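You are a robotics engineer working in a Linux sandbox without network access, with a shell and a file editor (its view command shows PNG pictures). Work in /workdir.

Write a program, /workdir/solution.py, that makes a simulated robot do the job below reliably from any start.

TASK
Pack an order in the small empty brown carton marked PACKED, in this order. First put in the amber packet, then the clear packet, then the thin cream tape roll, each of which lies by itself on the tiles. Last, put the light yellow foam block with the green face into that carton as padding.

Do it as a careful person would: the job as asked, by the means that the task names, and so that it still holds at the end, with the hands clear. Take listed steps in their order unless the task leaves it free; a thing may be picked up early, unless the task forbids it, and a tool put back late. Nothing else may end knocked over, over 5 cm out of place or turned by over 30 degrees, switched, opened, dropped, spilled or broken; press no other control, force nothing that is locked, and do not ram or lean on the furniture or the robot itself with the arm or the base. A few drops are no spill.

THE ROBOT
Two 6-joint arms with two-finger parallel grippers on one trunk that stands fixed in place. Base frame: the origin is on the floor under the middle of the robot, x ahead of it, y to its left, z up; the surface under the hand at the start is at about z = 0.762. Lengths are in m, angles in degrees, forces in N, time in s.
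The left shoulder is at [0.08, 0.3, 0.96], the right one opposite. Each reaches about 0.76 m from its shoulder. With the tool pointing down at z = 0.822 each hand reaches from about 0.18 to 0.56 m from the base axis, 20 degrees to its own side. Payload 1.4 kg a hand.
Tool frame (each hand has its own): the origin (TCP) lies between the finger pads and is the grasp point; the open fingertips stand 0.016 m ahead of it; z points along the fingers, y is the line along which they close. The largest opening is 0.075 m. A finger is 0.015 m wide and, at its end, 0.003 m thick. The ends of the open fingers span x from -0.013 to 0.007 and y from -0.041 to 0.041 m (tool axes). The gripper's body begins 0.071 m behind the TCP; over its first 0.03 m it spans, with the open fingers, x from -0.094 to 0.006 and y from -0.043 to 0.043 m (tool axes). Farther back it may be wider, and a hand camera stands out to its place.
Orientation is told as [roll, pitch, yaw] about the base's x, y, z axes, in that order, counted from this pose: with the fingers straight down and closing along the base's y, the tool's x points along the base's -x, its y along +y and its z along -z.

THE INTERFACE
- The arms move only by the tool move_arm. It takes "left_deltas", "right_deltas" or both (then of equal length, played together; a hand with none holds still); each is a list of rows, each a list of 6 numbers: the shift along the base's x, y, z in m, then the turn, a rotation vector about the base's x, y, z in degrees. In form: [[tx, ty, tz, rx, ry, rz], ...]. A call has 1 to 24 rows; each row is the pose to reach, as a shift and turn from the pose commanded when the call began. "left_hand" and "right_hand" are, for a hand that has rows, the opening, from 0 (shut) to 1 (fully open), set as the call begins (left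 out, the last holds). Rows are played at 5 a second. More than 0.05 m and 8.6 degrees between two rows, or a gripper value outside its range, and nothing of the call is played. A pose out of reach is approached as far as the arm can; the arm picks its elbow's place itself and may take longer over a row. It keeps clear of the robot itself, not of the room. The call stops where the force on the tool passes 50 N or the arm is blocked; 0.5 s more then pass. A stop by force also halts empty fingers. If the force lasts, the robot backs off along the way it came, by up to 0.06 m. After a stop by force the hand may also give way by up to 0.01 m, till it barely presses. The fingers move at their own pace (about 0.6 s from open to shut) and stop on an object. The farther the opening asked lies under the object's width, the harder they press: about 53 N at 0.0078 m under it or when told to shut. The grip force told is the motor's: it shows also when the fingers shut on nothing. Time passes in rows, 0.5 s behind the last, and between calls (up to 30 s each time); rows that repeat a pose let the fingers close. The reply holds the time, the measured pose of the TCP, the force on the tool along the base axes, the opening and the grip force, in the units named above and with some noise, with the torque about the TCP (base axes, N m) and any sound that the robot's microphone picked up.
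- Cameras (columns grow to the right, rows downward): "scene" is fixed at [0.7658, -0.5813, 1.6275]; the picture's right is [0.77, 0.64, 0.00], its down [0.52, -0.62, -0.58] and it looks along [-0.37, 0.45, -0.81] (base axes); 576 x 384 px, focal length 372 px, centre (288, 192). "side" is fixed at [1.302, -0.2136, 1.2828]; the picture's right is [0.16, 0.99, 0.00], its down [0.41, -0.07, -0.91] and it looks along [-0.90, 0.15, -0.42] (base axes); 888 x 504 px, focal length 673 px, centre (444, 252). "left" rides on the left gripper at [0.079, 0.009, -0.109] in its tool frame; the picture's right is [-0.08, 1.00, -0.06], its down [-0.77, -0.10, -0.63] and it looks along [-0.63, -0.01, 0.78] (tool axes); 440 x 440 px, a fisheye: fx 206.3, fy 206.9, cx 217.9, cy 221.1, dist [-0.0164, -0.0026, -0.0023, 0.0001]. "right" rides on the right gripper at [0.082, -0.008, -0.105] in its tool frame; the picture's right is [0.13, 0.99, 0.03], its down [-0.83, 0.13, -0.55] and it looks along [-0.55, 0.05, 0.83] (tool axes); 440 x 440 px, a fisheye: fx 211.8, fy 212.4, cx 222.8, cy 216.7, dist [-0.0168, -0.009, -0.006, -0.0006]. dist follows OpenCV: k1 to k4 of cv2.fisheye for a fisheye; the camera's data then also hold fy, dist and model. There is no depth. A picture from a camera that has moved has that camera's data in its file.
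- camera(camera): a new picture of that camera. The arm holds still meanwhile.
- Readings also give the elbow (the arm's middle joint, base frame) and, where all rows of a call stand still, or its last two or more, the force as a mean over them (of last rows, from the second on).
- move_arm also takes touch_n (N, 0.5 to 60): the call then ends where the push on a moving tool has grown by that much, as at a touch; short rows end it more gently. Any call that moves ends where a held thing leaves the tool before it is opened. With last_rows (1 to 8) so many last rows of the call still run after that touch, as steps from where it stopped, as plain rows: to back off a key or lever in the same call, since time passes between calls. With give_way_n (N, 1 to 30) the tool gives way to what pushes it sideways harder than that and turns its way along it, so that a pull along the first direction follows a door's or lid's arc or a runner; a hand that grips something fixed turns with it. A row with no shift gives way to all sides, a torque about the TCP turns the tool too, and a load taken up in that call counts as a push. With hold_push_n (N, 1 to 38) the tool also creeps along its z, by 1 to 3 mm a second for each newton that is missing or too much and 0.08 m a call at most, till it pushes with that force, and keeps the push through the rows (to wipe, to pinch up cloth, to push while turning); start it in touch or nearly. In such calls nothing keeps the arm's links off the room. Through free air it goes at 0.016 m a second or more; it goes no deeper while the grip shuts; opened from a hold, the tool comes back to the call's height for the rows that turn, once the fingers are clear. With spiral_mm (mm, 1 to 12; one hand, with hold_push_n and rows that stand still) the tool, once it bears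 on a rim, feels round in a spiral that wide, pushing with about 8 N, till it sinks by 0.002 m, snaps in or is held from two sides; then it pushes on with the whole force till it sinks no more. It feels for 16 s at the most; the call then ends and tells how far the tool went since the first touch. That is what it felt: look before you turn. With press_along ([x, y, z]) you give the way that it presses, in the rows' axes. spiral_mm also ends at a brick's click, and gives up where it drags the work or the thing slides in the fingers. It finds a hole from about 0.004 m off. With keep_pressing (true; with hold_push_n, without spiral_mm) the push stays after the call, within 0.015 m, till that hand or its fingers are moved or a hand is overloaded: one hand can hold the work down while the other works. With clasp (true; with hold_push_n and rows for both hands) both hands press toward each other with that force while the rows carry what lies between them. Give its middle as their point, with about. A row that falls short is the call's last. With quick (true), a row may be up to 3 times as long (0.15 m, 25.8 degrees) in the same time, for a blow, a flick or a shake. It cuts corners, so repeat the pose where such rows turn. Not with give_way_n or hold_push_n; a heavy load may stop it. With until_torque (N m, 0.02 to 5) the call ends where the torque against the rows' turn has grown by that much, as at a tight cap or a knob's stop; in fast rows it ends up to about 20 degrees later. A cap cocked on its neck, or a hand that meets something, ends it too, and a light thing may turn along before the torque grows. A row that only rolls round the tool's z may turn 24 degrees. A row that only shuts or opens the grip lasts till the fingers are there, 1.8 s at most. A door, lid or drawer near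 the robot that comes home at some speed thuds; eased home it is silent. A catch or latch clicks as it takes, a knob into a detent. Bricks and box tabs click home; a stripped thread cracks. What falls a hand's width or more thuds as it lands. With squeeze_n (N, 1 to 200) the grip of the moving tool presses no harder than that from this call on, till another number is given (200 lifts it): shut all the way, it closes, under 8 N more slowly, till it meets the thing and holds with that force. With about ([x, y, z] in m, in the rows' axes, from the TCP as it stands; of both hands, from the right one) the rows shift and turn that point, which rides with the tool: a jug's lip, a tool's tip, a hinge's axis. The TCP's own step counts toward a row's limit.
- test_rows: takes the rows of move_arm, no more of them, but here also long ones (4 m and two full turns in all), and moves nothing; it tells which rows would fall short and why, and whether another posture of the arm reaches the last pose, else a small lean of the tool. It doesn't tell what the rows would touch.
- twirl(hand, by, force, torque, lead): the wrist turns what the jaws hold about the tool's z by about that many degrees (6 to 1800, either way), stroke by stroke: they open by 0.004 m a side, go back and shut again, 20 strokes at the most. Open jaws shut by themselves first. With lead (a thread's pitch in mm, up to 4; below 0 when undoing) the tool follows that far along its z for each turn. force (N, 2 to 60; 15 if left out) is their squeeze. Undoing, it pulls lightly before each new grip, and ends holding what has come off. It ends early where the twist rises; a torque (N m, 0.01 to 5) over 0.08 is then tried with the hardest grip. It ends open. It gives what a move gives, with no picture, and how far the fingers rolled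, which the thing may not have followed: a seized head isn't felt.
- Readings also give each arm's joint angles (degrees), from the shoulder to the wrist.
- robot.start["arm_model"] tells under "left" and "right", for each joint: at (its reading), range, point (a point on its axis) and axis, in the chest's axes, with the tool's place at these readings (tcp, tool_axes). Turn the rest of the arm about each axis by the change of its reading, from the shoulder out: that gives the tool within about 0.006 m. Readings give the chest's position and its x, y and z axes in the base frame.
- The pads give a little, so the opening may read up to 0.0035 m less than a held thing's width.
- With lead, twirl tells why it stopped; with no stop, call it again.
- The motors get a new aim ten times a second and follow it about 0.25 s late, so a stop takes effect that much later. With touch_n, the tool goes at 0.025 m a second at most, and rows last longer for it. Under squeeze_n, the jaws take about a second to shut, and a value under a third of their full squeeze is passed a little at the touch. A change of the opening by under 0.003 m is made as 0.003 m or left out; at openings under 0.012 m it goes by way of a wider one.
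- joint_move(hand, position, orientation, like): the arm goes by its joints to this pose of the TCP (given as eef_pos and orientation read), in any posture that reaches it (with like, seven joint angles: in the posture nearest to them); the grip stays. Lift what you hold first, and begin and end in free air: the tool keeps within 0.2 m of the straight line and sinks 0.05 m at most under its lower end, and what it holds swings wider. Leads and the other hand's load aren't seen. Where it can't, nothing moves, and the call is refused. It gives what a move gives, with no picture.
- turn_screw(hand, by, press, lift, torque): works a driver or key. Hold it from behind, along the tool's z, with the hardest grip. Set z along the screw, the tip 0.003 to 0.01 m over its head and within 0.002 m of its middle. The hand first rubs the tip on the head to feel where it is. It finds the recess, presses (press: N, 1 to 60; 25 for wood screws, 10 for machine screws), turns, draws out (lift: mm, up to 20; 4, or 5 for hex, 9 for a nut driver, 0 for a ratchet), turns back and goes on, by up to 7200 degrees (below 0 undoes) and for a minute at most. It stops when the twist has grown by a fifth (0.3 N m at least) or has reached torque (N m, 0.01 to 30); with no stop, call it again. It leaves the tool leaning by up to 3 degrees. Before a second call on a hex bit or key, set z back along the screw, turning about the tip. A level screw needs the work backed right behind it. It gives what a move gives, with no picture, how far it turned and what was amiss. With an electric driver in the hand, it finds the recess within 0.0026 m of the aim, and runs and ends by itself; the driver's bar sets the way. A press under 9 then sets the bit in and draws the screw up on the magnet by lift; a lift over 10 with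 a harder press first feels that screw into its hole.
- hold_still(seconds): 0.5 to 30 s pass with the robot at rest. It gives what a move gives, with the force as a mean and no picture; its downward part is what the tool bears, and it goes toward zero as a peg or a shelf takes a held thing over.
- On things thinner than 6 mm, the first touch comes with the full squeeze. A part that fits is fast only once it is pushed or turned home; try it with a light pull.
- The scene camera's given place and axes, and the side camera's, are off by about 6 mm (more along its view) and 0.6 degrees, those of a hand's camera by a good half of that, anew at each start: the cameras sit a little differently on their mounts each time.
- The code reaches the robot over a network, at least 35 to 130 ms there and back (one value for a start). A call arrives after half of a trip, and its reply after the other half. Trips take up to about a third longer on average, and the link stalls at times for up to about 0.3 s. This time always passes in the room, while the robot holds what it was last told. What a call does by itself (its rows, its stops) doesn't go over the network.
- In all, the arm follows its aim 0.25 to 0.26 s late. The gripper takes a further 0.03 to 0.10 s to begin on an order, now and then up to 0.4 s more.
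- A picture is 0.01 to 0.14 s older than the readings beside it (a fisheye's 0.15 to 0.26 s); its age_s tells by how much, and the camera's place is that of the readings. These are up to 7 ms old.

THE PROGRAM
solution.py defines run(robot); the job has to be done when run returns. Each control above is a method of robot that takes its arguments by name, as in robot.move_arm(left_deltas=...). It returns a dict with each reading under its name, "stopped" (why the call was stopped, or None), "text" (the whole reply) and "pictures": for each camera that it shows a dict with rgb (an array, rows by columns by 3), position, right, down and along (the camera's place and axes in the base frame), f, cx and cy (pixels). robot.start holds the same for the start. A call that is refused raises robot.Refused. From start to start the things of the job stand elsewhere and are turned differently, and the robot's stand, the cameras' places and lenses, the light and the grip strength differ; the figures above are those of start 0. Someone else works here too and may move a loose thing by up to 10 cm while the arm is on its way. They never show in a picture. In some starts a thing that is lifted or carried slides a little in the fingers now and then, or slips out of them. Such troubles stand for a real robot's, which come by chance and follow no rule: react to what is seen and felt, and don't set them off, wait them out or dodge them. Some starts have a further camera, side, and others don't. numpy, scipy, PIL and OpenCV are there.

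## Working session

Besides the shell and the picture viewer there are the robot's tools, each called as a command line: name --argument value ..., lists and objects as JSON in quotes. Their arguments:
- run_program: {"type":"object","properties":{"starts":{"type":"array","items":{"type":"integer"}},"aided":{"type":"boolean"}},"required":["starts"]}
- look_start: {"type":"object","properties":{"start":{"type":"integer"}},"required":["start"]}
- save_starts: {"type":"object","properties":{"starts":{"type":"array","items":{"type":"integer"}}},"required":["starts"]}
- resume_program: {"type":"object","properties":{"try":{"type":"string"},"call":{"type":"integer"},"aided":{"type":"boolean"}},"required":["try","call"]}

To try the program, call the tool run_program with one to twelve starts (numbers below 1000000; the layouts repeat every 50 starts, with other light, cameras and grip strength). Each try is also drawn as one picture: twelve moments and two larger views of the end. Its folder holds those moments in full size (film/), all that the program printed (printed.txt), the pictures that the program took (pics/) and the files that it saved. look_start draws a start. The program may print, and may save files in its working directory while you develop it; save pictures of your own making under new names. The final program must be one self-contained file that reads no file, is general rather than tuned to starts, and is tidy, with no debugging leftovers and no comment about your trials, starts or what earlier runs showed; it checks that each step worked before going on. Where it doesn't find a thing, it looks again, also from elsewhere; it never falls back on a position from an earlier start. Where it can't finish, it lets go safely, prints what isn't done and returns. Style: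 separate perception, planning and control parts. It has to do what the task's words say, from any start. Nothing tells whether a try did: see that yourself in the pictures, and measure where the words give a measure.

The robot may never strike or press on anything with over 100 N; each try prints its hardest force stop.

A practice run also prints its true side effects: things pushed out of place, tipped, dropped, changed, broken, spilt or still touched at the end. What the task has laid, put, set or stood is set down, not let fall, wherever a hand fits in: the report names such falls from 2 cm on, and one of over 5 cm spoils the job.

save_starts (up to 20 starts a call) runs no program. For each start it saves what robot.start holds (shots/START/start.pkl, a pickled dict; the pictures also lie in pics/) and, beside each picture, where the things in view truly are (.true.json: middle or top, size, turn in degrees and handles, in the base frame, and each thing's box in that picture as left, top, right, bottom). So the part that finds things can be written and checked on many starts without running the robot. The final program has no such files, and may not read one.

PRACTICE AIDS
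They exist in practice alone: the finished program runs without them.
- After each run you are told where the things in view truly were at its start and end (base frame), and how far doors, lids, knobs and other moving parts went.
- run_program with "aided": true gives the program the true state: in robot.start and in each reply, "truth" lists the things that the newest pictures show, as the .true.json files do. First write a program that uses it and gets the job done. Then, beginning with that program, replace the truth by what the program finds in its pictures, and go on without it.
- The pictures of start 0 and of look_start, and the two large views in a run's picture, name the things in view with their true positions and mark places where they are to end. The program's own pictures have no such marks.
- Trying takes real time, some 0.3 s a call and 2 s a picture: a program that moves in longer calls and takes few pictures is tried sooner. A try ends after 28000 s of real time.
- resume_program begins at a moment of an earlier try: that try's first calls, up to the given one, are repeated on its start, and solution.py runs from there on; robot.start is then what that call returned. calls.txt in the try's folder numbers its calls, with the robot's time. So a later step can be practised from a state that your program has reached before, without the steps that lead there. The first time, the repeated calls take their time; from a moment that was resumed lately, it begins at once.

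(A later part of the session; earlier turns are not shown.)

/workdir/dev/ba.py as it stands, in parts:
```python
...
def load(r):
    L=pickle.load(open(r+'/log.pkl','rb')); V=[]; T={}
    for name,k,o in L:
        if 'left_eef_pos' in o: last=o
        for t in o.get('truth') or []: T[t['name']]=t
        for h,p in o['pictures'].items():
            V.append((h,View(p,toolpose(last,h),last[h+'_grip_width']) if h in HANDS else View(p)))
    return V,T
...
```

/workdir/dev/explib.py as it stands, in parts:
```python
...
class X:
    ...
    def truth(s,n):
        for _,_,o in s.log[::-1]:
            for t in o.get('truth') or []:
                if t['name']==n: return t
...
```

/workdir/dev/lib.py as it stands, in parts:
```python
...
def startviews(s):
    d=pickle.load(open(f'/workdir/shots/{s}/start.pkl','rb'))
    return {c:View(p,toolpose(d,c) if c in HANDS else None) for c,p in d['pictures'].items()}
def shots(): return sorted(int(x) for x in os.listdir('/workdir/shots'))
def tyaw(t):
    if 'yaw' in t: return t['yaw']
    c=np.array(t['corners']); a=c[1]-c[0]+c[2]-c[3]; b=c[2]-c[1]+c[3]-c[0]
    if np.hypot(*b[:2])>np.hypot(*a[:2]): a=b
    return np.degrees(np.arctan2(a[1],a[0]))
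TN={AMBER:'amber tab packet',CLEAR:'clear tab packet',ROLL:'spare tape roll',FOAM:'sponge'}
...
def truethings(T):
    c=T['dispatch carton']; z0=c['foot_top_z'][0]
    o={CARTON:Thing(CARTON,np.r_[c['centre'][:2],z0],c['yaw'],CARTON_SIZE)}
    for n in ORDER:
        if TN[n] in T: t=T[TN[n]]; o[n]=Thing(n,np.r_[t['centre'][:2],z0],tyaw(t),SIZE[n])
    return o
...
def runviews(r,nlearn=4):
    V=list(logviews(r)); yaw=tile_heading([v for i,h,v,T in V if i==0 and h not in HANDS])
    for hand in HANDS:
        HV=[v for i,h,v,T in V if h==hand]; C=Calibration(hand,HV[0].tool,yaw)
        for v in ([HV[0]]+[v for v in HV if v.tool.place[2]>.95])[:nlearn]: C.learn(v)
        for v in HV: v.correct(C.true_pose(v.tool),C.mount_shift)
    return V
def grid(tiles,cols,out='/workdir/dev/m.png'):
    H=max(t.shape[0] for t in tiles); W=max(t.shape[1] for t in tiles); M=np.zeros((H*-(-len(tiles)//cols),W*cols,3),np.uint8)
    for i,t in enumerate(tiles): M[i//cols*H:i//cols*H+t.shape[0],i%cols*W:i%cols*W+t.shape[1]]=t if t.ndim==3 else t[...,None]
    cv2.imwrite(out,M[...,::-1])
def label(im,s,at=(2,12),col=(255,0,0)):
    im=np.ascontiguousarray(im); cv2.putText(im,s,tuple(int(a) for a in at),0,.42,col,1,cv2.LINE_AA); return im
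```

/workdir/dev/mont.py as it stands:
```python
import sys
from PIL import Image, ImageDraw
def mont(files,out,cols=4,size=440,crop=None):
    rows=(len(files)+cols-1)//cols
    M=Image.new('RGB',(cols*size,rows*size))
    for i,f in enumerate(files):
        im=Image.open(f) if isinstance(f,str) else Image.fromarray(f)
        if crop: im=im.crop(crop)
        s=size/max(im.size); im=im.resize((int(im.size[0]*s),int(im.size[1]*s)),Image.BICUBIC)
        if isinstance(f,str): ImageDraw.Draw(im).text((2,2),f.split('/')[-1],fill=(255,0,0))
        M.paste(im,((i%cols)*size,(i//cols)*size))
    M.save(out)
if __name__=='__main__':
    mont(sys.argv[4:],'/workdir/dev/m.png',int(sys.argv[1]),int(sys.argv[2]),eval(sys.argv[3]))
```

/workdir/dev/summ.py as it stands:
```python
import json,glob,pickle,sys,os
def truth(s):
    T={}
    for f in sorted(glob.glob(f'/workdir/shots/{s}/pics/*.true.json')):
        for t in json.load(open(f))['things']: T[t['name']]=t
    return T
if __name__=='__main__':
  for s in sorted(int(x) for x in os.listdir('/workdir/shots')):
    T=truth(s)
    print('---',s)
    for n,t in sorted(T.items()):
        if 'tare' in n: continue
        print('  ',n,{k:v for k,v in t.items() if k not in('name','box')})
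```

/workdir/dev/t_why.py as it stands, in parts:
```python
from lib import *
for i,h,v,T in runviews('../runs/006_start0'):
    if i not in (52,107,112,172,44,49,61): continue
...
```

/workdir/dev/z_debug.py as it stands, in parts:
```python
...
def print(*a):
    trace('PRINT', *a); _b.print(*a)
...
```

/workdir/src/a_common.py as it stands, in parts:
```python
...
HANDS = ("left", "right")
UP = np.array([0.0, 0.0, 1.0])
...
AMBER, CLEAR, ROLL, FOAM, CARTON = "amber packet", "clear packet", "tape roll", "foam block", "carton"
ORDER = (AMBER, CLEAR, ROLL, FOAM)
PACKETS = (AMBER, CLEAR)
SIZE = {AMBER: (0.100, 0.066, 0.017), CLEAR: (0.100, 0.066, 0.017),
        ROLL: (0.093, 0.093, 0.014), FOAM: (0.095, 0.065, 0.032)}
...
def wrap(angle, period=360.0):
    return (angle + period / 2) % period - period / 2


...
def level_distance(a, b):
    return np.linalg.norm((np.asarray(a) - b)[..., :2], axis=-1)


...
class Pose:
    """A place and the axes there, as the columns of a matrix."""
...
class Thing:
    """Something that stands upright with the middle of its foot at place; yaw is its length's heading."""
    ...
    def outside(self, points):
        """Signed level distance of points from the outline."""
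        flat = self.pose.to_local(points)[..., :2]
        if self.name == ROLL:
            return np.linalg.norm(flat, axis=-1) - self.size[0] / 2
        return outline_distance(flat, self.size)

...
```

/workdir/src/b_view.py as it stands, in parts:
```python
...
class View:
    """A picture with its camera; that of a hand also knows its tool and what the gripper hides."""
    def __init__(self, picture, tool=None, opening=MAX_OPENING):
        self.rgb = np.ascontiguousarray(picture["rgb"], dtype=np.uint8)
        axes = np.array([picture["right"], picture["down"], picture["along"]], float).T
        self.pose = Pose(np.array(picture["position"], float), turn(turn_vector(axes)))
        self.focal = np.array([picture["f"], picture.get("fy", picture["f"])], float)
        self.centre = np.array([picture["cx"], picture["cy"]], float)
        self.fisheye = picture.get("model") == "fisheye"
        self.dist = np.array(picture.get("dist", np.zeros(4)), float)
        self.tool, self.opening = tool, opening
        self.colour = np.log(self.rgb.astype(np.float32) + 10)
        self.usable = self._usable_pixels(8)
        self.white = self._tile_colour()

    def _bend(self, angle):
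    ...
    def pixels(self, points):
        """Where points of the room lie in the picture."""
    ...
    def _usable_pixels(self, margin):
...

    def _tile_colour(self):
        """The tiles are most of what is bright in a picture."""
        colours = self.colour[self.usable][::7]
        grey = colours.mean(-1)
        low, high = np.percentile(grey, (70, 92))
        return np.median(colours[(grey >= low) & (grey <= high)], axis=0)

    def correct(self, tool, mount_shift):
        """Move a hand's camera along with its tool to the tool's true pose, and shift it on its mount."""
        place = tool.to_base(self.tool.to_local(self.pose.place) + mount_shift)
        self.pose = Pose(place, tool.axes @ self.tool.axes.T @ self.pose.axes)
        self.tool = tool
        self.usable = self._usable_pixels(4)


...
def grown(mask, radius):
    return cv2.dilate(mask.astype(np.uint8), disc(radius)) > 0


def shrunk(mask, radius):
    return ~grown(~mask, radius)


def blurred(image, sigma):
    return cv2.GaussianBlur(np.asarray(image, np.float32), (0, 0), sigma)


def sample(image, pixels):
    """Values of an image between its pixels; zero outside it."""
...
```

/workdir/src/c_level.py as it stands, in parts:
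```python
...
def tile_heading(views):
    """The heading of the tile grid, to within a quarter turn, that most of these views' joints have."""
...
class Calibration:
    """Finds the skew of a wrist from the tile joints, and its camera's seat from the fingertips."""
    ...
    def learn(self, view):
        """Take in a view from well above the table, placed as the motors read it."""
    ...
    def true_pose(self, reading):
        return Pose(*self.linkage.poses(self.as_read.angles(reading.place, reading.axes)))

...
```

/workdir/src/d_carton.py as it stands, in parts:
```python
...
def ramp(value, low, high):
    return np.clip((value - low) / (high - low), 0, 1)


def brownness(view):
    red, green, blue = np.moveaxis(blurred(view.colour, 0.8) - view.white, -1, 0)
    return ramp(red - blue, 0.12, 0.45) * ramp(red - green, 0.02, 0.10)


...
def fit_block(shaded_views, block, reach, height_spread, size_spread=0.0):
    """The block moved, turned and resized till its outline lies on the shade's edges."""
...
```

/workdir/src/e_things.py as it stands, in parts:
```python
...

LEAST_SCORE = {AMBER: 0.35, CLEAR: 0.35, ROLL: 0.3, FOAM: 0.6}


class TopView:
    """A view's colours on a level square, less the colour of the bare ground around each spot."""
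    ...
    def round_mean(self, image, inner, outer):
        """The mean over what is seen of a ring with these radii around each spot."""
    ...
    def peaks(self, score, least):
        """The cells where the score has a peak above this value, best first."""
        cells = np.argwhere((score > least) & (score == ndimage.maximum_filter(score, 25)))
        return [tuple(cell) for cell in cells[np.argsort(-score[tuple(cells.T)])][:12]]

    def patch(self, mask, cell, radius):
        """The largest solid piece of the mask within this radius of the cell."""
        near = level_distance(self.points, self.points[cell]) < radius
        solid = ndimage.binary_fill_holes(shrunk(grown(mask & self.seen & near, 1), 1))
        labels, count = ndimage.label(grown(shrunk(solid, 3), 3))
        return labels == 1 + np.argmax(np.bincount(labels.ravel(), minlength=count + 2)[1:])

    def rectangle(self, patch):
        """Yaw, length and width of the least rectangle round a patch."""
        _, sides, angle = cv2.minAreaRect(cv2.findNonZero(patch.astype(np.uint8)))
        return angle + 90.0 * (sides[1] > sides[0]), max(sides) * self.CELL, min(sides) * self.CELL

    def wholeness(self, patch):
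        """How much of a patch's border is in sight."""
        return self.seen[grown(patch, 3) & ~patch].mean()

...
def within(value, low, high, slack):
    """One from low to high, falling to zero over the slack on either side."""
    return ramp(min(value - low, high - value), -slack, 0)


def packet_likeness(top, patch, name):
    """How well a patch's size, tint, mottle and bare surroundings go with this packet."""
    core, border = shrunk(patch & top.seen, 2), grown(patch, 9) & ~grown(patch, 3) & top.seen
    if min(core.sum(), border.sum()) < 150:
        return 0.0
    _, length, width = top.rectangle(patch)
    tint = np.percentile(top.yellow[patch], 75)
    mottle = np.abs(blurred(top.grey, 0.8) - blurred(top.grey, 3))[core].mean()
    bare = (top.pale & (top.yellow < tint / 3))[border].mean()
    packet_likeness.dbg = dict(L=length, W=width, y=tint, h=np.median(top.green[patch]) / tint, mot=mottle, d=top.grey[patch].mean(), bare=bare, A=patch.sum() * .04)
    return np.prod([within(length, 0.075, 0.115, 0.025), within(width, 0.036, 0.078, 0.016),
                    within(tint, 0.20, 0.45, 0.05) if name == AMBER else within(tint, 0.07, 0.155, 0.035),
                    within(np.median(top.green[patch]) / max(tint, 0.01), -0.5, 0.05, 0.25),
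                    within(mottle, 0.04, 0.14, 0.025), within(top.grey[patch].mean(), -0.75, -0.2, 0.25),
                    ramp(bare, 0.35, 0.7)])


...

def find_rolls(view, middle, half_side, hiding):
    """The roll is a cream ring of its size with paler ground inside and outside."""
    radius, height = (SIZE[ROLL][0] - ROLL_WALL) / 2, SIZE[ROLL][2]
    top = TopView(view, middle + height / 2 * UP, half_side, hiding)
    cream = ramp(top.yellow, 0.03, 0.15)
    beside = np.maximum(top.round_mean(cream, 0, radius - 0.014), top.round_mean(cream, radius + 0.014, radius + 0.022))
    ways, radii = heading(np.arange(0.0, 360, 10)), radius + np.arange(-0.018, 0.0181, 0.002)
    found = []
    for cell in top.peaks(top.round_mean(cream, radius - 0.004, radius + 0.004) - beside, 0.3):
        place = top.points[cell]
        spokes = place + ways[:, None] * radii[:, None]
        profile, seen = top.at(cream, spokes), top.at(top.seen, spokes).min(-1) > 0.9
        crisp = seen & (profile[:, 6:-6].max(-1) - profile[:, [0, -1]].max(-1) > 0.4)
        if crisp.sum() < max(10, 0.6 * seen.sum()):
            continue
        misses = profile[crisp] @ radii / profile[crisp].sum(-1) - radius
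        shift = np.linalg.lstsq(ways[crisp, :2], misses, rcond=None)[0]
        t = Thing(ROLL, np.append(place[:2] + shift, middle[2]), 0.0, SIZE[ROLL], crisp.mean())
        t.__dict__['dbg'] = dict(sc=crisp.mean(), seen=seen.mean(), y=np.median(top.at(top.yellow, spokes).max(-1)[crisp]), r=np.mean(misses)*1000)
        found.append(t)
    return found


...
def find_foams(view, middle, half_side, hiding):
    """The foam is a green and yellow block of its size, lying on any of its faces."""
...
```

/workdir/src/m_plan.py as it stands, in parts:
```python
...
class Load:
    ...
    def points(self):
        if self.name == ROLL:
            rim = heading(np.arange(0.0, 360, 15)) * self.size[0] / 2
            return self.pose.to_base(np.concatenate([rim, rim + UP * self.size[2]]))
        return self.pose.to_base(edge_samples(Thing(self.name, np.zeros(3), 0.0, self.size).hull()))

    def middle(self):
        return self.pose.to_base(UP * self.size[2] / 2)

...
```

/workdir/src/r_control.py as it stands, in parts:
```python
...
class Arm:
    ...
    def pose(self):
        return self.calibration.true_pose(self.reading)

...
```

```bash
cd /workdir/dev && cat >> lib.py <<'EOF'
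def _pack(v):
    d=dict(v.__dict__); d.pop('colour'); d['pose']=(v.pose.place,v.pose.axes); d['tool']=v.tool and (v.tool.place,v.tool.axes); d['usable']=np.packbits(v.usable); return d
def _unpack(d):
    v=View.__new__(View); v.__dict__.update(d); v.pose=Pose(*d['pose']); v.tool=d['tool'] and Pose(*d['tool'])
    v.usable=np.unpackbits(d['usable'])[:v.rgb.shape[0]*v.rgb.shape[1]].reshape(v.rgb.shape[:2])>0; v.colour=np.log(v.rgb.astype(np.float32)+10); v.white=v._tile_colour(); return v
def dataset(src):
    """(label, View, truth things, tag)"""
    os.makedirs('/workdir/dev/cache',exist_ok=True); f=f'/workdir/dev/cache/{src}.pkl'
    if not os.path.exists(f):
        if isinstance(src,int):
            V=startviews(src); y=tile_heading([V[c] for c in V if c not in HANDS])
            for h in HANDS:
                C=Calibration(h,V[h].tool,y); C.learn(V[h]); V[h].correct(C.true_pose(V[h].tool),C.mount_shift)
            D=[(f'{src}{c[:2]}',_pack(V[c]),truth(src),'') for c in V]
        else:
            L=pickle.load(open(f'/workdir/runs/{src}/log.pkl','rb'))
            D=[(f'{src[1:3]}/{src[9:]}{h[:2]}{i}',_pack(v),T,L[i][1].get('tag') or ' '.join(s for s in L[i][1].get('stack',[]))) for i,h,v,T in runviews('/workdir/runs/'+src) if i]
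        pickle.dump(D,open(f,'wb'))
    for n,d,T,tag in pickle.load(open(f,'rb')): yield n,_unpack(d),T,tag
def lying(T,name):
    """the thing if it lies on the table outside the carton"""
    W=truethings(T)
    if name in W and T[TN[name]]['centre'][2]-W[CARTON].place[2]<.022 and W[CARTON].outside(W[name].place)>0: return W[name]
EOF
cat > t_ev.py <<'EOF'
from lib import *
tiles=[]
rng=np.random.default_rng(int(sys.argv[1]))
for src in list(range(50,70))+['006_start0','006_start2','006_start3']:
    for n,v,T,tag in dataset(src):
        W=truethings(T)
        for name in PACKETS:
            t=lying(T,name)
            if not t or rng.random()>(.35 if name==CLEAR else .2): continue
            top=TopView(v,t.place+.008*UP,.16,[W[CARTON]]); s=slice(35,125)
            if top.seen[60:100,60:100].mean()<.7: continue
            rgb=sample(v.rgb,v.pixels(top.points))
            g=top.grey; bp=blurred(g,.7)-blurred(g,2.5); dy,dx=np.gradient(blurred(g,.7))
            xx,xy,yy=(blurred(p,3) for p in (dx*dx,dx*dy,dy*dy)); lo=np.sqrt(np.maximum((xx+yy-np.hypot(xx-yy,2*xy))/2,0))
            ims=[rgb]+[np.repeat(np.clip(a,0,1)[...,None]*255,3,2) for a in (blurred(top.yellow,1)/.2+.1,lo/.05)]
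            tiles.append(label(np.hstack([a[s,s] for a in ims]).astype(np.uint8),n+name[0]))
print(len(tiles)); grid(tiles[:78],6)
EOF
time python3 t_ev.py 0
```

```text
55
real	0m28.781s
user	0m39.776s
sys	0m0.962s
```

View /workdir/dev/m.png

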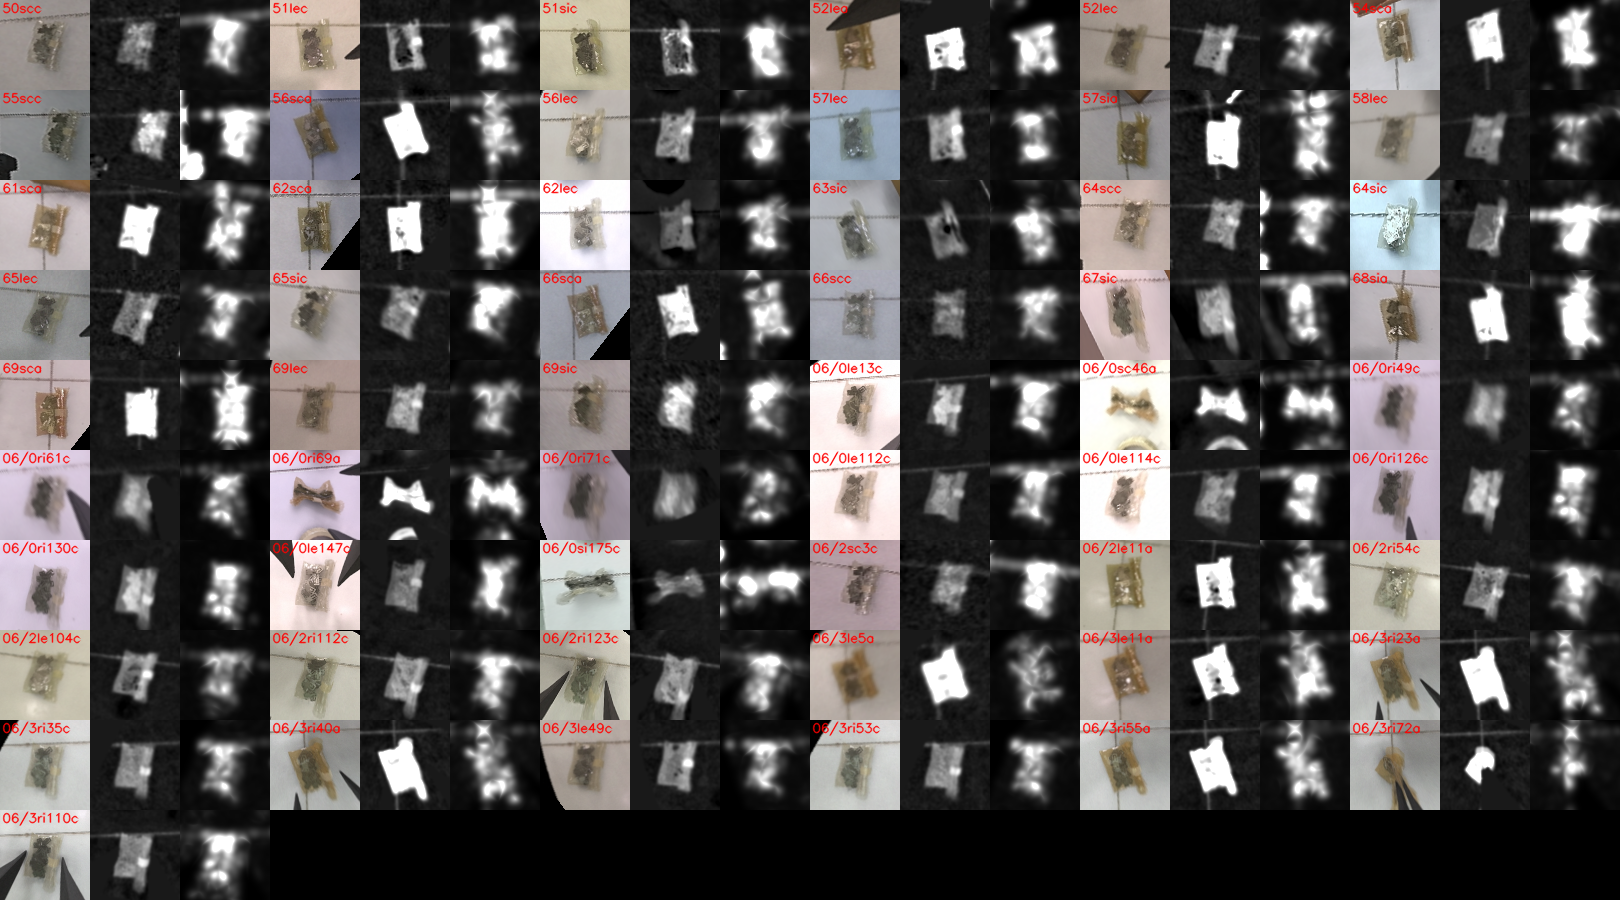

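```bash
cd /workdir && python3 - <<'EOF'
import re
p='src/b_view.py'; s=open(p).read()
s=s.replace('''        self.colour = np.log(self.rgb.astype(np.float32) + 10)
        self.usable = self._usable_pixels(8)
        self.white = self._tile_colour()
''','''        self.usable = self._usable_pixels(8)
        self.colour = self._against_tiles()
''')
a=s.index('    def _tile_colour'); b=s.index('    def correct')
s=s[:a]+'''    def _against_tiles(self):
        """Logarithms of the colours over that of the tiles, which are most of what is bright."""
        colour, clipped = np.log(self.rgb.astype(np.float32) + 10), self.rgb > 248
        grey = colour.mean(-1)
        sound = self.usable & ~clipped.any(-1)
        low, high = np.percentile(grey[self.usable], (70, 92))
        low = min(low, np.percentile(grey[sound], 95))
        colour -= np.median(colour[sound & (grey >= low) & (grey <= max(high, low + 0.05))], axis=0)
        return np.where(clipped, colour.max(-1, keepdims=True), colour)

'''+s[b:]
open(p,'w').write(s)
for p in ('src/c_level.py','src/d_carton.py','src/e_things.py'):
    s=open(p).read(); s=s.replace(' - view.white',''); open(p,'w').write(s)
p='dev/lib.py'; s=open(p).read()
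s=s.replace("v.colour=np.log(v.rgb.astype(np.float32)+10); v.white=v._tile_colour()","v.colour=v._against_tiles()"); open(p,'w').write(s)
p='src/e_things.py'; s=open(p).read()
a=s.index('def packet_likeness'); b=s.index('def find_rolls')
s=s[:a]+'''def mottle(grey):
    """How much the brightness varies around each spot even in the direction where it varies least."""
    dy, dx = np.gradient(blurred(grey, 0.7))
    xx, xy, yy = (blurred(product, 2) for product in (dx * dx, dx * dy, dy * dy))
    return np.sqrt(np.maximum(xx + yy - np.hypot(xx - yy, 2 * xy), 0) / 2)


def packet_likeness(top, patch, tint):
    """How well a patch's size, colour, mottle and bare surroundings go with a packet, flat or crumpled."""
    core, border = shrunk(patch, 2) & shrunk(top.seen, 4), grown(patch, 9) & ~grown(patch, 3) & top.seen
    if min(core.sum(), border.sum()) < 100:
        return 0.0
    _, length, width = top.rectangle(patch)
    mot = np.median(mottle(top.grey)[core])
    bare = (top.pale & (top.yellow < tint / 3))[border].mean()
    shade = np.percentile(top.grey[core], 20) - np.median(top.grey[border])
    packet_likeness.dbg = dict(L=length, W=width, y=tint, h=np.median(top.green[patch]) / tint, mot=mot, mb=mot / np.median(mottle(top.grey)[border]), d=shade, bare=bare, A=patch.sum() * .04)
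    return np.prod([within(length, 0.070, 0.125, 0.025), within(width, 0.030, 0.082, 0.016),
                    within(tint, 0.065, 0.50, 0.035),
                    within(np.median(top.green[patch]) / max(tint, 0.01), -0.8, 0.1, 0.3),
                    ramp(mot, 0.008, 0.02), within(shade, -1.3, -0.2, 0.2),
                    ramp(bare, 0.35, 0.7)])


def find_packets(view, middle, half_side, hiding):
    """Packets are tinted, mottled patches of their size; the amber one is tinted far more."""
    top = TopView(view, middle + 0.008 * UP, half_side, hiding)
    yellow = blurred(top.yellow, 1.2)
    tinted = ramp(yellow, 0.015, 0.06) + ramp(yellow, 0.11, 0.22)
    found = []
    for cell in top.peaks(top.round_mean(tinted, 0, 0.034) - top.round_mean(tinted, 0.052, 0.07), 0.2):
        near = level_distance(top.points, top.points[cell])
        patch = top.solid(yellow > 0.3 * np.percentile(yellow[near < 0.04], 90), near < 0.066)
        tint = np.percentile(yellow[patch], 75) if patch.any() else 0.0
        likeness = packet_likeness(top, patch, tint)
        if likeness > 0.1:
            name = AMBER if tint > AMBER_TINT else CLEAR
            place = np.append(top.points[patch].mean(0)[:2], middle[2])
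            found.append(Thing(name, place, top.rectangle(patch)[0], SIZE[name], likeness * top.wholeness(patch)))
            found[-1].__dict__['dbg'] = dict(packet_likeness.dbg, sc=found[-1].score)
            top.seen &= ~grown(patch, 4)
    return found


'''+s[b:]
a=s.index('    def patch('); b=s.index('    def rectangle')
s=s[:a]+'''    def solid(self, mask, area):
        """The largest solid piece of the mask within the area."""
        solid = ndimage.binary_fill_holes(shrunk(grown(mask & self.seen & area, 2), 2))
        labels, count = ndimage.label(grown(shrunk(solid, 3), 3))
        return labels == 1 + np.argmax(np.bincount(labels.ravel(), minlength=count + 2)[1:])

'''+s[b:]
s=s.replace('FOAM: 0.6}\n','FOAM: 0.6}\nAMBER_TINT = 0.18\n')
open(p,'w').write(s)
EOF
cat > dev/t_find.py <<'EOF'
from lib import *
from multiprocessing import Pool
cv2.setNumThreads(1)
def work(src):
    R=[];M=[]
    for name,v,T,tag in dataset(src):
        if tag in ('above','down','lifted','placed','left') or 'put_in' in tag: continue
        W=truethings(T); mid=np.array([.5,-.05,W[CARTON].place[2]])
        C=fit_block([(v,brownness(v))],W[CARTON],.02,.003); hid=[C if C.score>.6 else W[CARTON]]
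        Ro=find_rolls(v,mid,.45,hid); hid+=[r for r in Ro if r.score>LEAST_SCORE[ROLL]]
        F=find_foams(v,mid,.45,hid); hid+=[f for f in F if f.score>LEAST_SCORE[FOAM]]
        A=F+Ro+find_packets(v,mid,.45,hid)
        for t in A:
            w=min([W[n] for n in (PACKETS if t.name in PACKETS else [t.name]) if n in W],key=lambda w:level_distance(t.place,w.place),default=W[CARTON])
            R.append(dict(view=name,name=w.name,e=level_distance(t.place,w.place)*1000,dy=abs(wrap(t.yaw-w.yaw,180)),p=t.place[:2].round(2).tolist(),**t.dbg))
        for n in ORDER:
            w=lying(T,n)
            if w is None: continue
            seen=TopView(v,w.place,.05,hid[:1]).seen.mean()
            if seen>.95 and (v.tool is not None or not isinstance(src,int) or n in PACKETS):
                M.append((n,name,max([t.score for t in A if t.name==n and level_distance(t.place,w.place)<.045]+[0])))
    return R,M
if __name__=='__main__':
    srcs=shots()+[os.path.basename(os.path.dirname(f)) for f in sorted(glob.glob('/workdir/runs/*/log.pkl')) if int(f.split('/')[3][:3])>=6]
    if len(sys.argv)>2: srcs=[s for s in srcs if str(s).startswith(sys.argv[2])]
    out=Pool(2).map(work,srcs,1); R=sum((o[0] for o in out),[]); M=sum((o[1] for o in out),[])
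    pickle.dump((R,M),open('/workdir/dev/find.pkl','wb'))
    for n in [ORDER[int(c)] for c in sys.argv[1]]:
        G=[r for r in R if r['name']==n and r['e']<45]; B=[r for r in R if r['name']==n and r['e']>=45]
        print('==',n,len(G),len(B))
        for k in G[0]:
            if k not in('view','name','p'): print('   ',k,' '.join('%.3f'%x for x in np.percentile([g[k] for g in G],(0,2,10,50,90,98,100))))
        for b in sorted(B,key=lambda b:-b['sc'])[:10]: print('  FALSE',b['view'],b['p'],' '.join('%s %.3f'%(k,x) for k,x in b.items() if k not in('view','name','p','dy','e')))
        print('  WEAK of',sum(m[0]==n for m in M),[(m[1],round(float(m[2]),2)) for m in M if m[0]==n and m[2]<.7])
EOF
cd dev; export OMP_NUM_THREADS=1 OPENBLAS_NUM_THREADS=1; time python3 t_find.py 0123
```

```text
== amber packet 145 68
    e 1.445 1.793 3.538 9.262 30.031 34.919 37.660
    dy 0.018 0.290 0.565 1.793 80.237 86.581 88.444
    L 0.048 0.056 0.073 0.103 0.112 0.114 0.118
    W 0.026 0.030 0.040 0.065 0.072 0.077 0.084
    y 0.145 0.181 0.202 0.257 0.327 0.354 0.384
    h -0.789 -0.585 -0.458 -0.330 -0.200 -0.155 -0.009
    mot 0.016 0.019 0.025 0.036 0.045 0.052 0.078
    mb 2.419 3.727 5.250 7.929 11.020 13.259 17.958
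    d -0.990 -0.948 -0.865 -0.701 -0.518 -0.462 -0.437
    bare 0.808 0.925 0.982 1.000 1.000 1.000 1.000
    A 10.520 14.091 22.752 57.160 61.688 66.763 72.400
    sc 0.087 0.276 0.579 1.000 1.000 1.000 1.000
  FALSE 06/2ri187 [0.51, -0.3] L 0.068 W 0.049 y 0.062 h -0.719 mot 0.022 mb 3.891 d -0.484 bare 0.986 A 26.040 sc 0.859
  FALSE 06/0sc109 [0.46, -0.4] L 0.072 W 0.047 y 0.065 h -0.641 mot 0.025 mb 1.667 d -0.549 bare 0.770 A 24.680 sc 0.813
  FALSE 06/0sc46 [0.46, -0.4] L 0.075 W 0.048 y 0.064 h -0.625 mot 0.025 mb 1.851 d -0.544 bare 0.746 A 25.600 sc 0.787
  FALSE 06/0si47 [0.36, -0.05] L 0.088 W 0.041 y 0.204 h -0.403 mot 0.030 mb 20.018 d -1.238 bare 1.000 A 26.840 sc 0.733
  FALSE 06/0sc174 [0.46, -0.4] L 0.067 W 0.051 y 0.066 h -0.623 mot 0.025 mb 1.648 d -0.550 bare 0.778 A 25.120 sc 0.704
  FALSE 9sc [0.54, -0.38] L 0.120 W 0.075 y 0.110 h 0.198 mot 0.018 mb 2.328 d -0.715 bare 0.952 A 57.000 sc 0.544
  FALSE 06/0si47 [0.37, -0.42] L 0.065 W 0.038 y 0.092 h -0.431 mot 0.017 mb 0.919 d -0.484 bare 0.920 A 18.080 sc 0.518
  FALSE 13si [0.83, -0.16] L 0.080 W 0.054 y 0.412 h -0.471 mot 0.019 mb 1.122 d -1.289 bare 0.696 A 32.000 sc 0.491
  FALSE 69si [0.92, 0.15] L 0.064 W 0.058 y 0.221 h -0.713 mot 0.027 mb 0.359 d -0.870 bare 0.549 A 23.840 sc 0.433
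  FALSE 14sc [0.87, 0.15] L 0.107 W 0.040 y 0.471 h -0.629 mot 0.020 mb 2.408 d -1.361 bare 0.787 A 39.000 sc 0.429
  WEAK of 97 []
== clear packet 204 129
    e 0.898 1.465 2.726 8.560 23.876 35.134 40.459
    dy 0.000 0.010 0.262 1.687 7.328 78.000 90.000
    L 0.054 0.064 0.082 0.101 0.109 0.115 0.119
    W 0.028 0.034 0.058 0.067 0.072 0.077 0.077
    y 0.061 0.069 0.077 0.097 0.127 0.148 0.152
    h -0.674 -0.430 -0.323 -0.199 -0.073 0.006 0.128
    mot 0.013 0.015 0.021 0.030 0.046 0.053 0.056
    mb 2.953 3.761 5.851 7.792 11.423 13.354 15.074
    d -0.981 -0.926 -0.864 -0.632 -0.419 -0.312 -0.284
    bare 0.796 0.939 0.975 0.994 1.000 1.000 1.000
    A 13.440 19.295 33.688 56.380 63.200 65.588 66.600
    sc 0.159 0.339 0.644 1.000 1.000 1.000 1.000
  FALSE 10ri [0.41, -0.43] L 0.070 W 0.050 y 0.067 h -0.328 mot 0.021 mb 2.569 d -0.392 bare 0.988 A 28.080 sc 1.000
  FALSE 12sc [0.44, -0.3] L 0.070 W 0.050 y 0.071 h -0.567 mot 0.028 mb 2.337 d -0.508 bare 0.996 A 27.640 sc 1.000
  FALSE 68sc [0.42, -0.35] L 0.070 W 0.052 y 0.066 h -0.478 mot 0.024 mb 2.806 d -0.460 bare 1.000 A 27.960 sc 1.000
  FALSE 1sc [0.48, -0.32] L 0.074 W 0.050 y 0.089 h -0.805 mot 0.027 mb 4.557 d -0.581 bare 0.980 A 29.160 sc 0.984
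  FALSE 55si [0.44, -0.38] L 0.073 W 0.051 y 0.091 h -0.382 mot 0.024 mb 3.545 d -0.465 bare 0.995 A 29.800 sc 0.979
  FALSE 52sc [0.51, -0.31] L 0.070 W 0.050 y 0.064 h -0.682 mot 0.023 mb 4.017 d -0.543 bare 0.992 A 27.320 sc 0.976
  FALSE 1ri [0.47, -0.31] L 0.069 W 0.048 y 0.080 h -0.510 mot 0.025 mb 4.953 d -0.583 bare 0.997 A 25.360 sc 0.967
  FALSE 62si [0.31, -0.02] L 0.091 W 0.075 y 0.181 h -0.531 mot 0.020 mb 1.664 d -1.046 bare 0.840 A 40.480 sc 0.963
  FALSE 16ri [0.4, -0.38] L 0.069 W 0.052 y 0.114 h -0.194 mot 0.031 mb 2.585 d -1.068 bare 0.809 A 27.600 sc 0.955
  FALSE 18sc [0.42, -0.33] L 0.069 W 0.051 y 0.064 h -0.582 mot 0.025 mb 2.918 d -0.417 bare 0.999 A 28.400 sc 0.951
  WEAK of 158 [('9si', 0.0)]
== tape roll 194 1
    e 0.124 0.977 1.854 6.180 13.194 22.417 33.669
    dy 64.000 64.000 70.000 77.000 85.000 87.000 87.000
    sc 0.278 0.302 0.425 0.833 1.000 1.000 1.000
    seen 0.278 0.302 0.444 0.903 1.000 1.000 1.000
    y 0.112 0.132 0.159 0.194 0.251 0.292 0.377
    r -4.224 -2.888 -2.182 -1.201 -0.403 0.608 0.951
  FALSE 10le [0.21, 0.15] sc 0.278 seen 0.333 y 0.193 r -2.295
  WEAK of 80 [('14ri', 0.69)]
== foam block 169 173
    e 0.305 0.914 2.303 8.775 30.679 37.888 38.453
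    dy 0.001 0.026 0.236 4.401 64.820 85.564 89.610
    sc 0.179 0.298 0.407 0.806 1.000 1.000 1.000
    s1 0.060 0.133 0.230 0.383 0.554 0.684 0.793
    s2 -0.044 0.112 0.225 0.388 0.683 0.923 1.000
    z -13.744 -10.549 -7.396 -2.194 1.139 3.370 5.272
  FALSE 1le [0.23, 0.24] sc 0.570 s1 0.501 s2 0.485 z 0.987
  FALSE 1sc [0.83, 0.33] sc 0.569 s1 0.459 s2 0.370 z -0.962
  FALSE 14le [0.25, 0.27] sc 0.523 s1 0.491 s2 0.547 z 0.152
  FALSE 59si [0.17, -0.48] sc 0.520 s1 0.274 s2 0.346 z -1.801
  FALSE 51le [0.23, 0.24] sc 0.435 s1 0.395 s2 0.497 z 1.887
  FALSE 1sc [0.83, 0.1] sc 0.432 s1 0.279 s2 0.234 z -1.357
  FALSE 1sc [0.83, 0.11] sc 0.431 s1 0.202 s2 0.212 z -0.224
  FALSE 64le [0.24, 0.27] sc 0.428 s1 0.396 s2 0.483 z 0.185
  FALSE 06/0le179 [0.25, 0.34] sc 0.419 s1 0.269 s2 0.302 z 0.167
  FALSE 06/0le114 [0.25, 0.34] sc 0.404 s1 0.269 s2 0.286 z 0.061
  WEAK of 65 [('06/0si4', 0.6), ('06/0si47', 0.62), ('06/0si110', 0.6), ('06/0si175', 0.6), ('06/2le50', 0.64), ('06/2le67', 0.64), ('06/2le87', 0.63), ('06/2le104', 0.63)]
real	2m13.438s
user	4m17.403s
sys	0m0.947s
```

```bash
cd /workdir/dev && cat > t_false.py <<'EOF'
from lib import *
R,M=pickle.load(open('find.pkl','rb'))
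B=sorted([r for r in R if r['name'] in PACKETS and r['e']>=45],key=lambda b:-b['sc'])[:int(sys.argv[1])]
want={}
for b in B: want.setdefault(b['view'],[]).append(b)
tiles=[]
for f in sorted(glob.glob('cache/*.pkl')):
    src=os.path.basename(f)[:-4]; src=int(src) if src.isdigit() else src
    for n,v,T,tag in dataset(src):
        for b in want.get(n,[]):
            st=np.arange(-.08,.08,.001); P=np.r_[b['p'],.765]+np.stack([*np.meshgrid(st,st),np.zeros((160,160))],-1)
            tiles.append((b['sc'],label(sample(v.rgb,v.pixels(P)).astype(np.uint8),n+' %.2f'%b['sc'])))
grid([t for _,t in sorted(tiles,key=lambda t:-t[0])],10)
EOF
python3 t_false.py 60
```

```text
(no output)
```

View /workdir/dev/m.png

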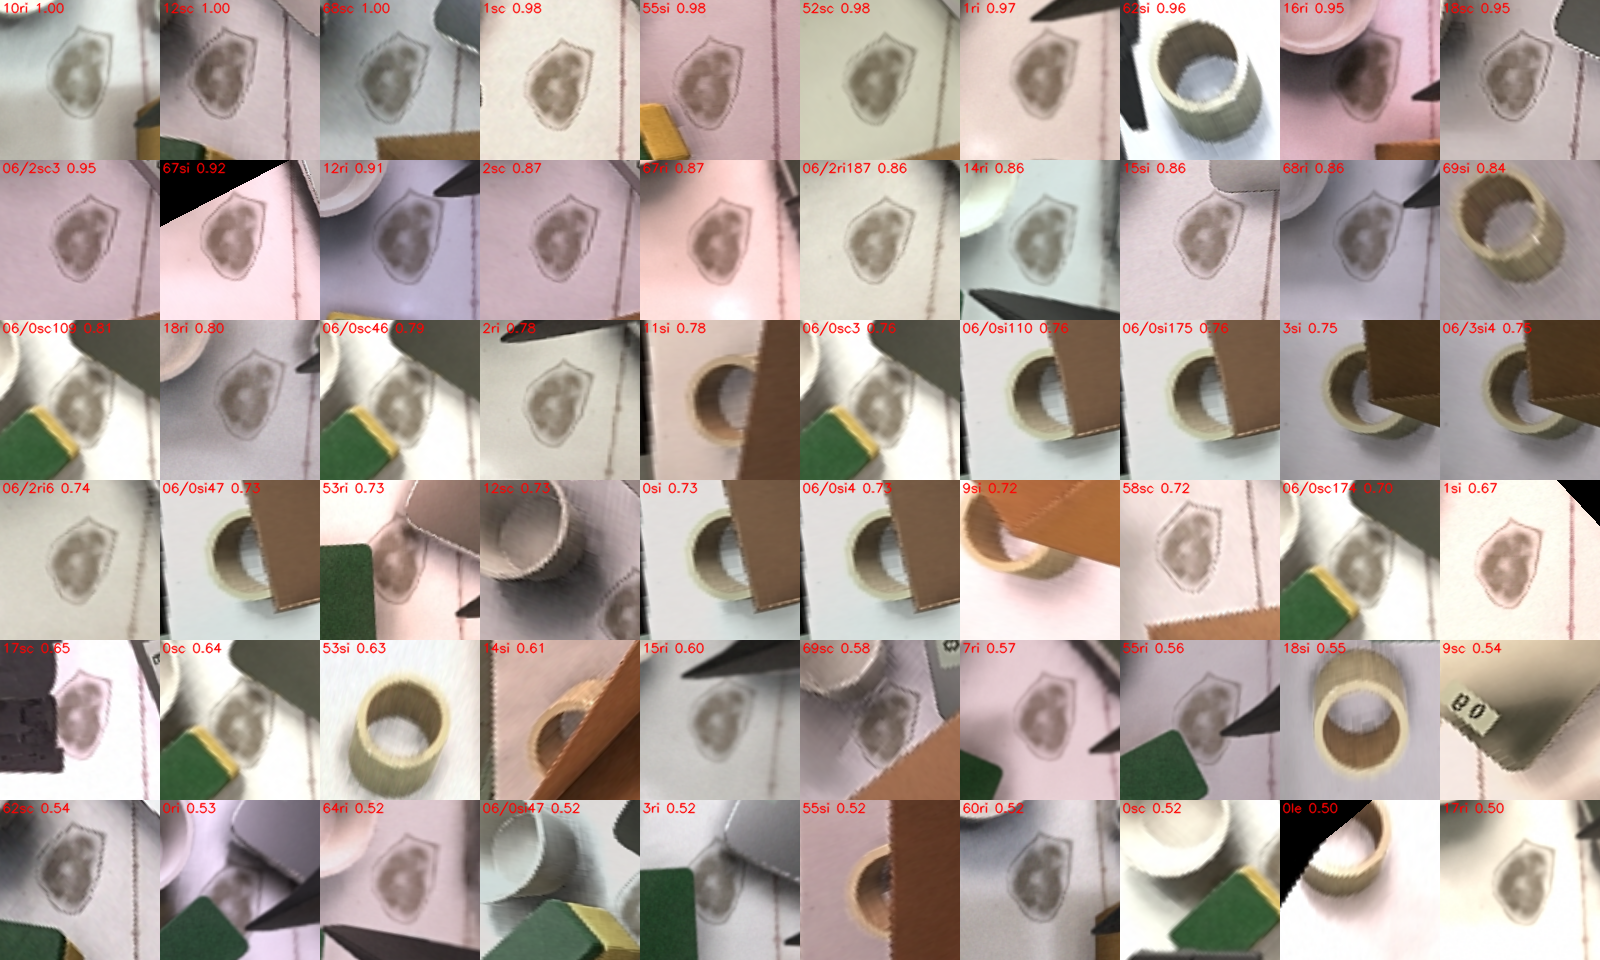

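```bash
cd /workdir/dev && python3 - <<'EOF'
from lib import *
R,M=pickle.load(open('find.pkl','rb'))
for n in PACKETS:
    G=[r for r in R if r['name']==n and r['e']<45 and r['sc']>.9]
    print(n,len(G))
    for k,f in dict(y=lambda g:g['y'],rb=lambda g:g['y']*(1-g['h']),L=lambda g:g['L'],W=lambda g:g['W'],h=lambda g:g['h'],mb=lambda g:g['mb'],mot=lambda g:g['mot'],dy=lambda g:g['dy']).items():
        print('  ',k,' '.join('%.3f'%x for x in np.percentile([f(g) for g in G],(0,2,10,50,90,98,100))))
B=[r for r in R if r['name'] in PACKETS and r['e']>=45 and r['p'][1]<-.25 and r['sc']>.5]
for k in ('y','L','W','h','mb','mot'): print('stain',k,' '.join('%.3f'%x for x in np.percentile([g[k] for g in B],(0,2,10,50,90,98,100))))
print({(n,tuple(t.get('size',[]))) for s in shots() for n,t in truth(s).items()})
for s in (0,50,3,53): print({n[:6]:(t['centre'],round(float(tyaw(t)))) for n,t in truth(s).items() if n in TN.values() or 'carton' in n})
print([s for s in shots() if 'side' not in pickle.load(open(f'/workdir/shots/{s}/start.pkl','rb'))['pictures']])
EOF
```

```text
amber packet 98
   y 0.182 0.187 0.203 0.258 0.335 0.365 0.384
   rb 0.251 0.265 0.285 0.336 0.422 0.450 0.464
   L 0.097 0.098 0.100 0.105 0.113 0.114 0.116
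   W 0.055 0.059 0.063 0.066 0.071 0.074 0.077
   h -0.626 -0.544 -0.463 -0.336 -0.205 -0.179 -0.009
   mb 4.173 5.155 6.221 8.097 10.431 12.244 17.958
   mot 0.021 0.023 0.030 0.038 0.046 0.053 0.078
   dy 0.018 0.284 0.454 1.461 2.733 3.257 4.409
clear packet 163
   y 0.069 0.071 0.079 0.098 0.127 0.149 0.152
   rb 0.075 0.084 0.096 0.119 0.153 0.176 0.194
   L 0.087 0.093 0.098 0.102 0.110 0.116 0.119
   W 0.051 0.058 0.062 0.068 0.073 0.077 0.077
   h -0.674 -0.435 -0.325 -0.210 -0.087 -0.051 -0.028
   mb 4.764 5.134 6.487 8.092 11.485 13.812 15.074
   mot 0.021 0.022 0.024 0.031 0.047 0.052 0.056
   dy 0.000 0.008 0.220 1.379 3.000 5.069 6.218
stain y 0.050 0.051 0.054 0.064 0.090 0.110 0.114
stain L 0.064 0.064 0.066 0.069 0.073 0.104 0.120
stain W 0.026 0.036 0.044 0.049 0.052 0.076 0.082
stain h -0.831 -0.809 -0.769 -0.615 -0.339 -0.132 0.198
stain mb 0.919 1.231 1.595 2.806 4.226 4.620 4.953
stain mot 0.017 0.018 0.021 0.024 0.028 0.032 0.036
{('amber tab packet', (0.1, 0.066, 0.017)), ('white counting dish', (0.119, 0.116, 0.031)), ('white counting dish', (0.124, 0.121, 0.031)), ('hand magnet', (0.076, 0.059, 0.157)), ('white counting dish', (0.122, 0.119, 0.031)), ('carton flap', ()), ('hand magnet', (0.074, 0.058, 0.162)), ('white counting dish', (0.123, 0.12, 0.032)), ('kitchen scale', (0.165, 0.213, 0.017)), ('sponge', ()), ('kitchen scale', (0.182, 0.232, 0.017)), ('kitchen scale', (0.179, 0.226, 0.019)), ('kitchen scale', (0.176, 0.211, 0.018)), ('hand magnet', (0.077, 0.061, 0.155)), ('kitchen scale', (0.165, 0.236, 0.018)), ('white counting dish', (0.123, 0.12, 0.031)), ('white counting dish', (0.116, 0.113, 0.033)), ('white counting dish', (0.118, 0.115, 0.033)), ('kitchen scale', (0.168, 0.224, 0.017)), ('hand magnet', (0.078, 0.061, 0.16)), ('white counting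 dish', (0.121, 0.118, 0.033)), ('kitchen scale', (0.175, 0.203, 0.019)), ('white counting dish', (0.12, 0.117, 0.031)), ('white counting dish', (0.118, 0.115, 0.032)), ('kitchen scale', (0.172, 0.217, 0.018)), ('yellow magnet release bar', ()), ('white counting dish', (0.121, 0.118, 0.032)), ('kitchen scale', (0.159, 0.205, 0.017)), ('kitchen scale', (0.163, 0.231, 0.018)), ('clear tab packet', (0.1, 0.066, 0.017)), ('white counting dish', (0.121, 0.118, 0.031)), ('white counting dish', (0.118, 0.115, 0.031)), ('white counting dish', (0.124, 0.121, 0.033)), ('kitchen scale', (0.183, 0.23, 0.019)), ('black sleeve', (0.02, 0.01, 0.008)), ('kitchen scale', (0.169, 0.216, 0.017)), ('kitchen scale', (0.179, 0.211, 0.017)), ('steel tab', (0.025, 0.01, 0.001)), ('kitchen scale', (0.159, 0.206, 0.019)), ('dispatch carton', (0.27, 0.21, 0.1)), ('top right drawer', ()), ('kitchen scale', (0.158, 0.224, 0.017)), ('spare tape roll', (0.093, 0.093, 0.014)), ('kitchen scale', (0.161, 0.213, 0.019)), ('white counting dish', (0.119, 0.116, 0.032)), ('kitchen scale', (0.158, 0.205, 0.018)), ('white counting dish', (0.122, 0.119, 0.032)), ('kitchen scale tare button', ()), ('kitchen scale', (0.169, 0.225, 0.019)), ('kitchen scale', (0.162, 0.238, 0.018)), ('kitchen scale', (0.169, 0.22, 0.018))}
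{'amber ': ([0.573, 0.142, 0.771], -108), 'dispat': ([0.666, -0.176, 0.812], -15), 'clear ': ([0.42, 0.12, 0.771], -78), 'spare ': ([0.387, -0.063, 0.769], -75), 'sponge': ([0.394, -0.341, 0.779], 138)}
{'amber ': ([0.573, 0.142, 0.771], -108), 'dispat': ([0.666, -0.176, 0.812], -15), 'clear ': ([0.42, 0.12, 0.771], -78), 'spare ': ([0.387, -0.063, 0.769], -75), 'sponge': ([0.394, -0.341, 0.779], 138)}Traceback (most recent call last):
  File "<stdin>", line 11, in <module>
  File "/workdir/dev/lib.py", line 14, in tyaw
    c=np.array(t['corners']); a=c[1]-c[0]+c[2]-c[3]; b=c[2]-c[1]+c[3]-c[0]
               ~^^^^^^^^^^^
KeyError: 'corners'
```

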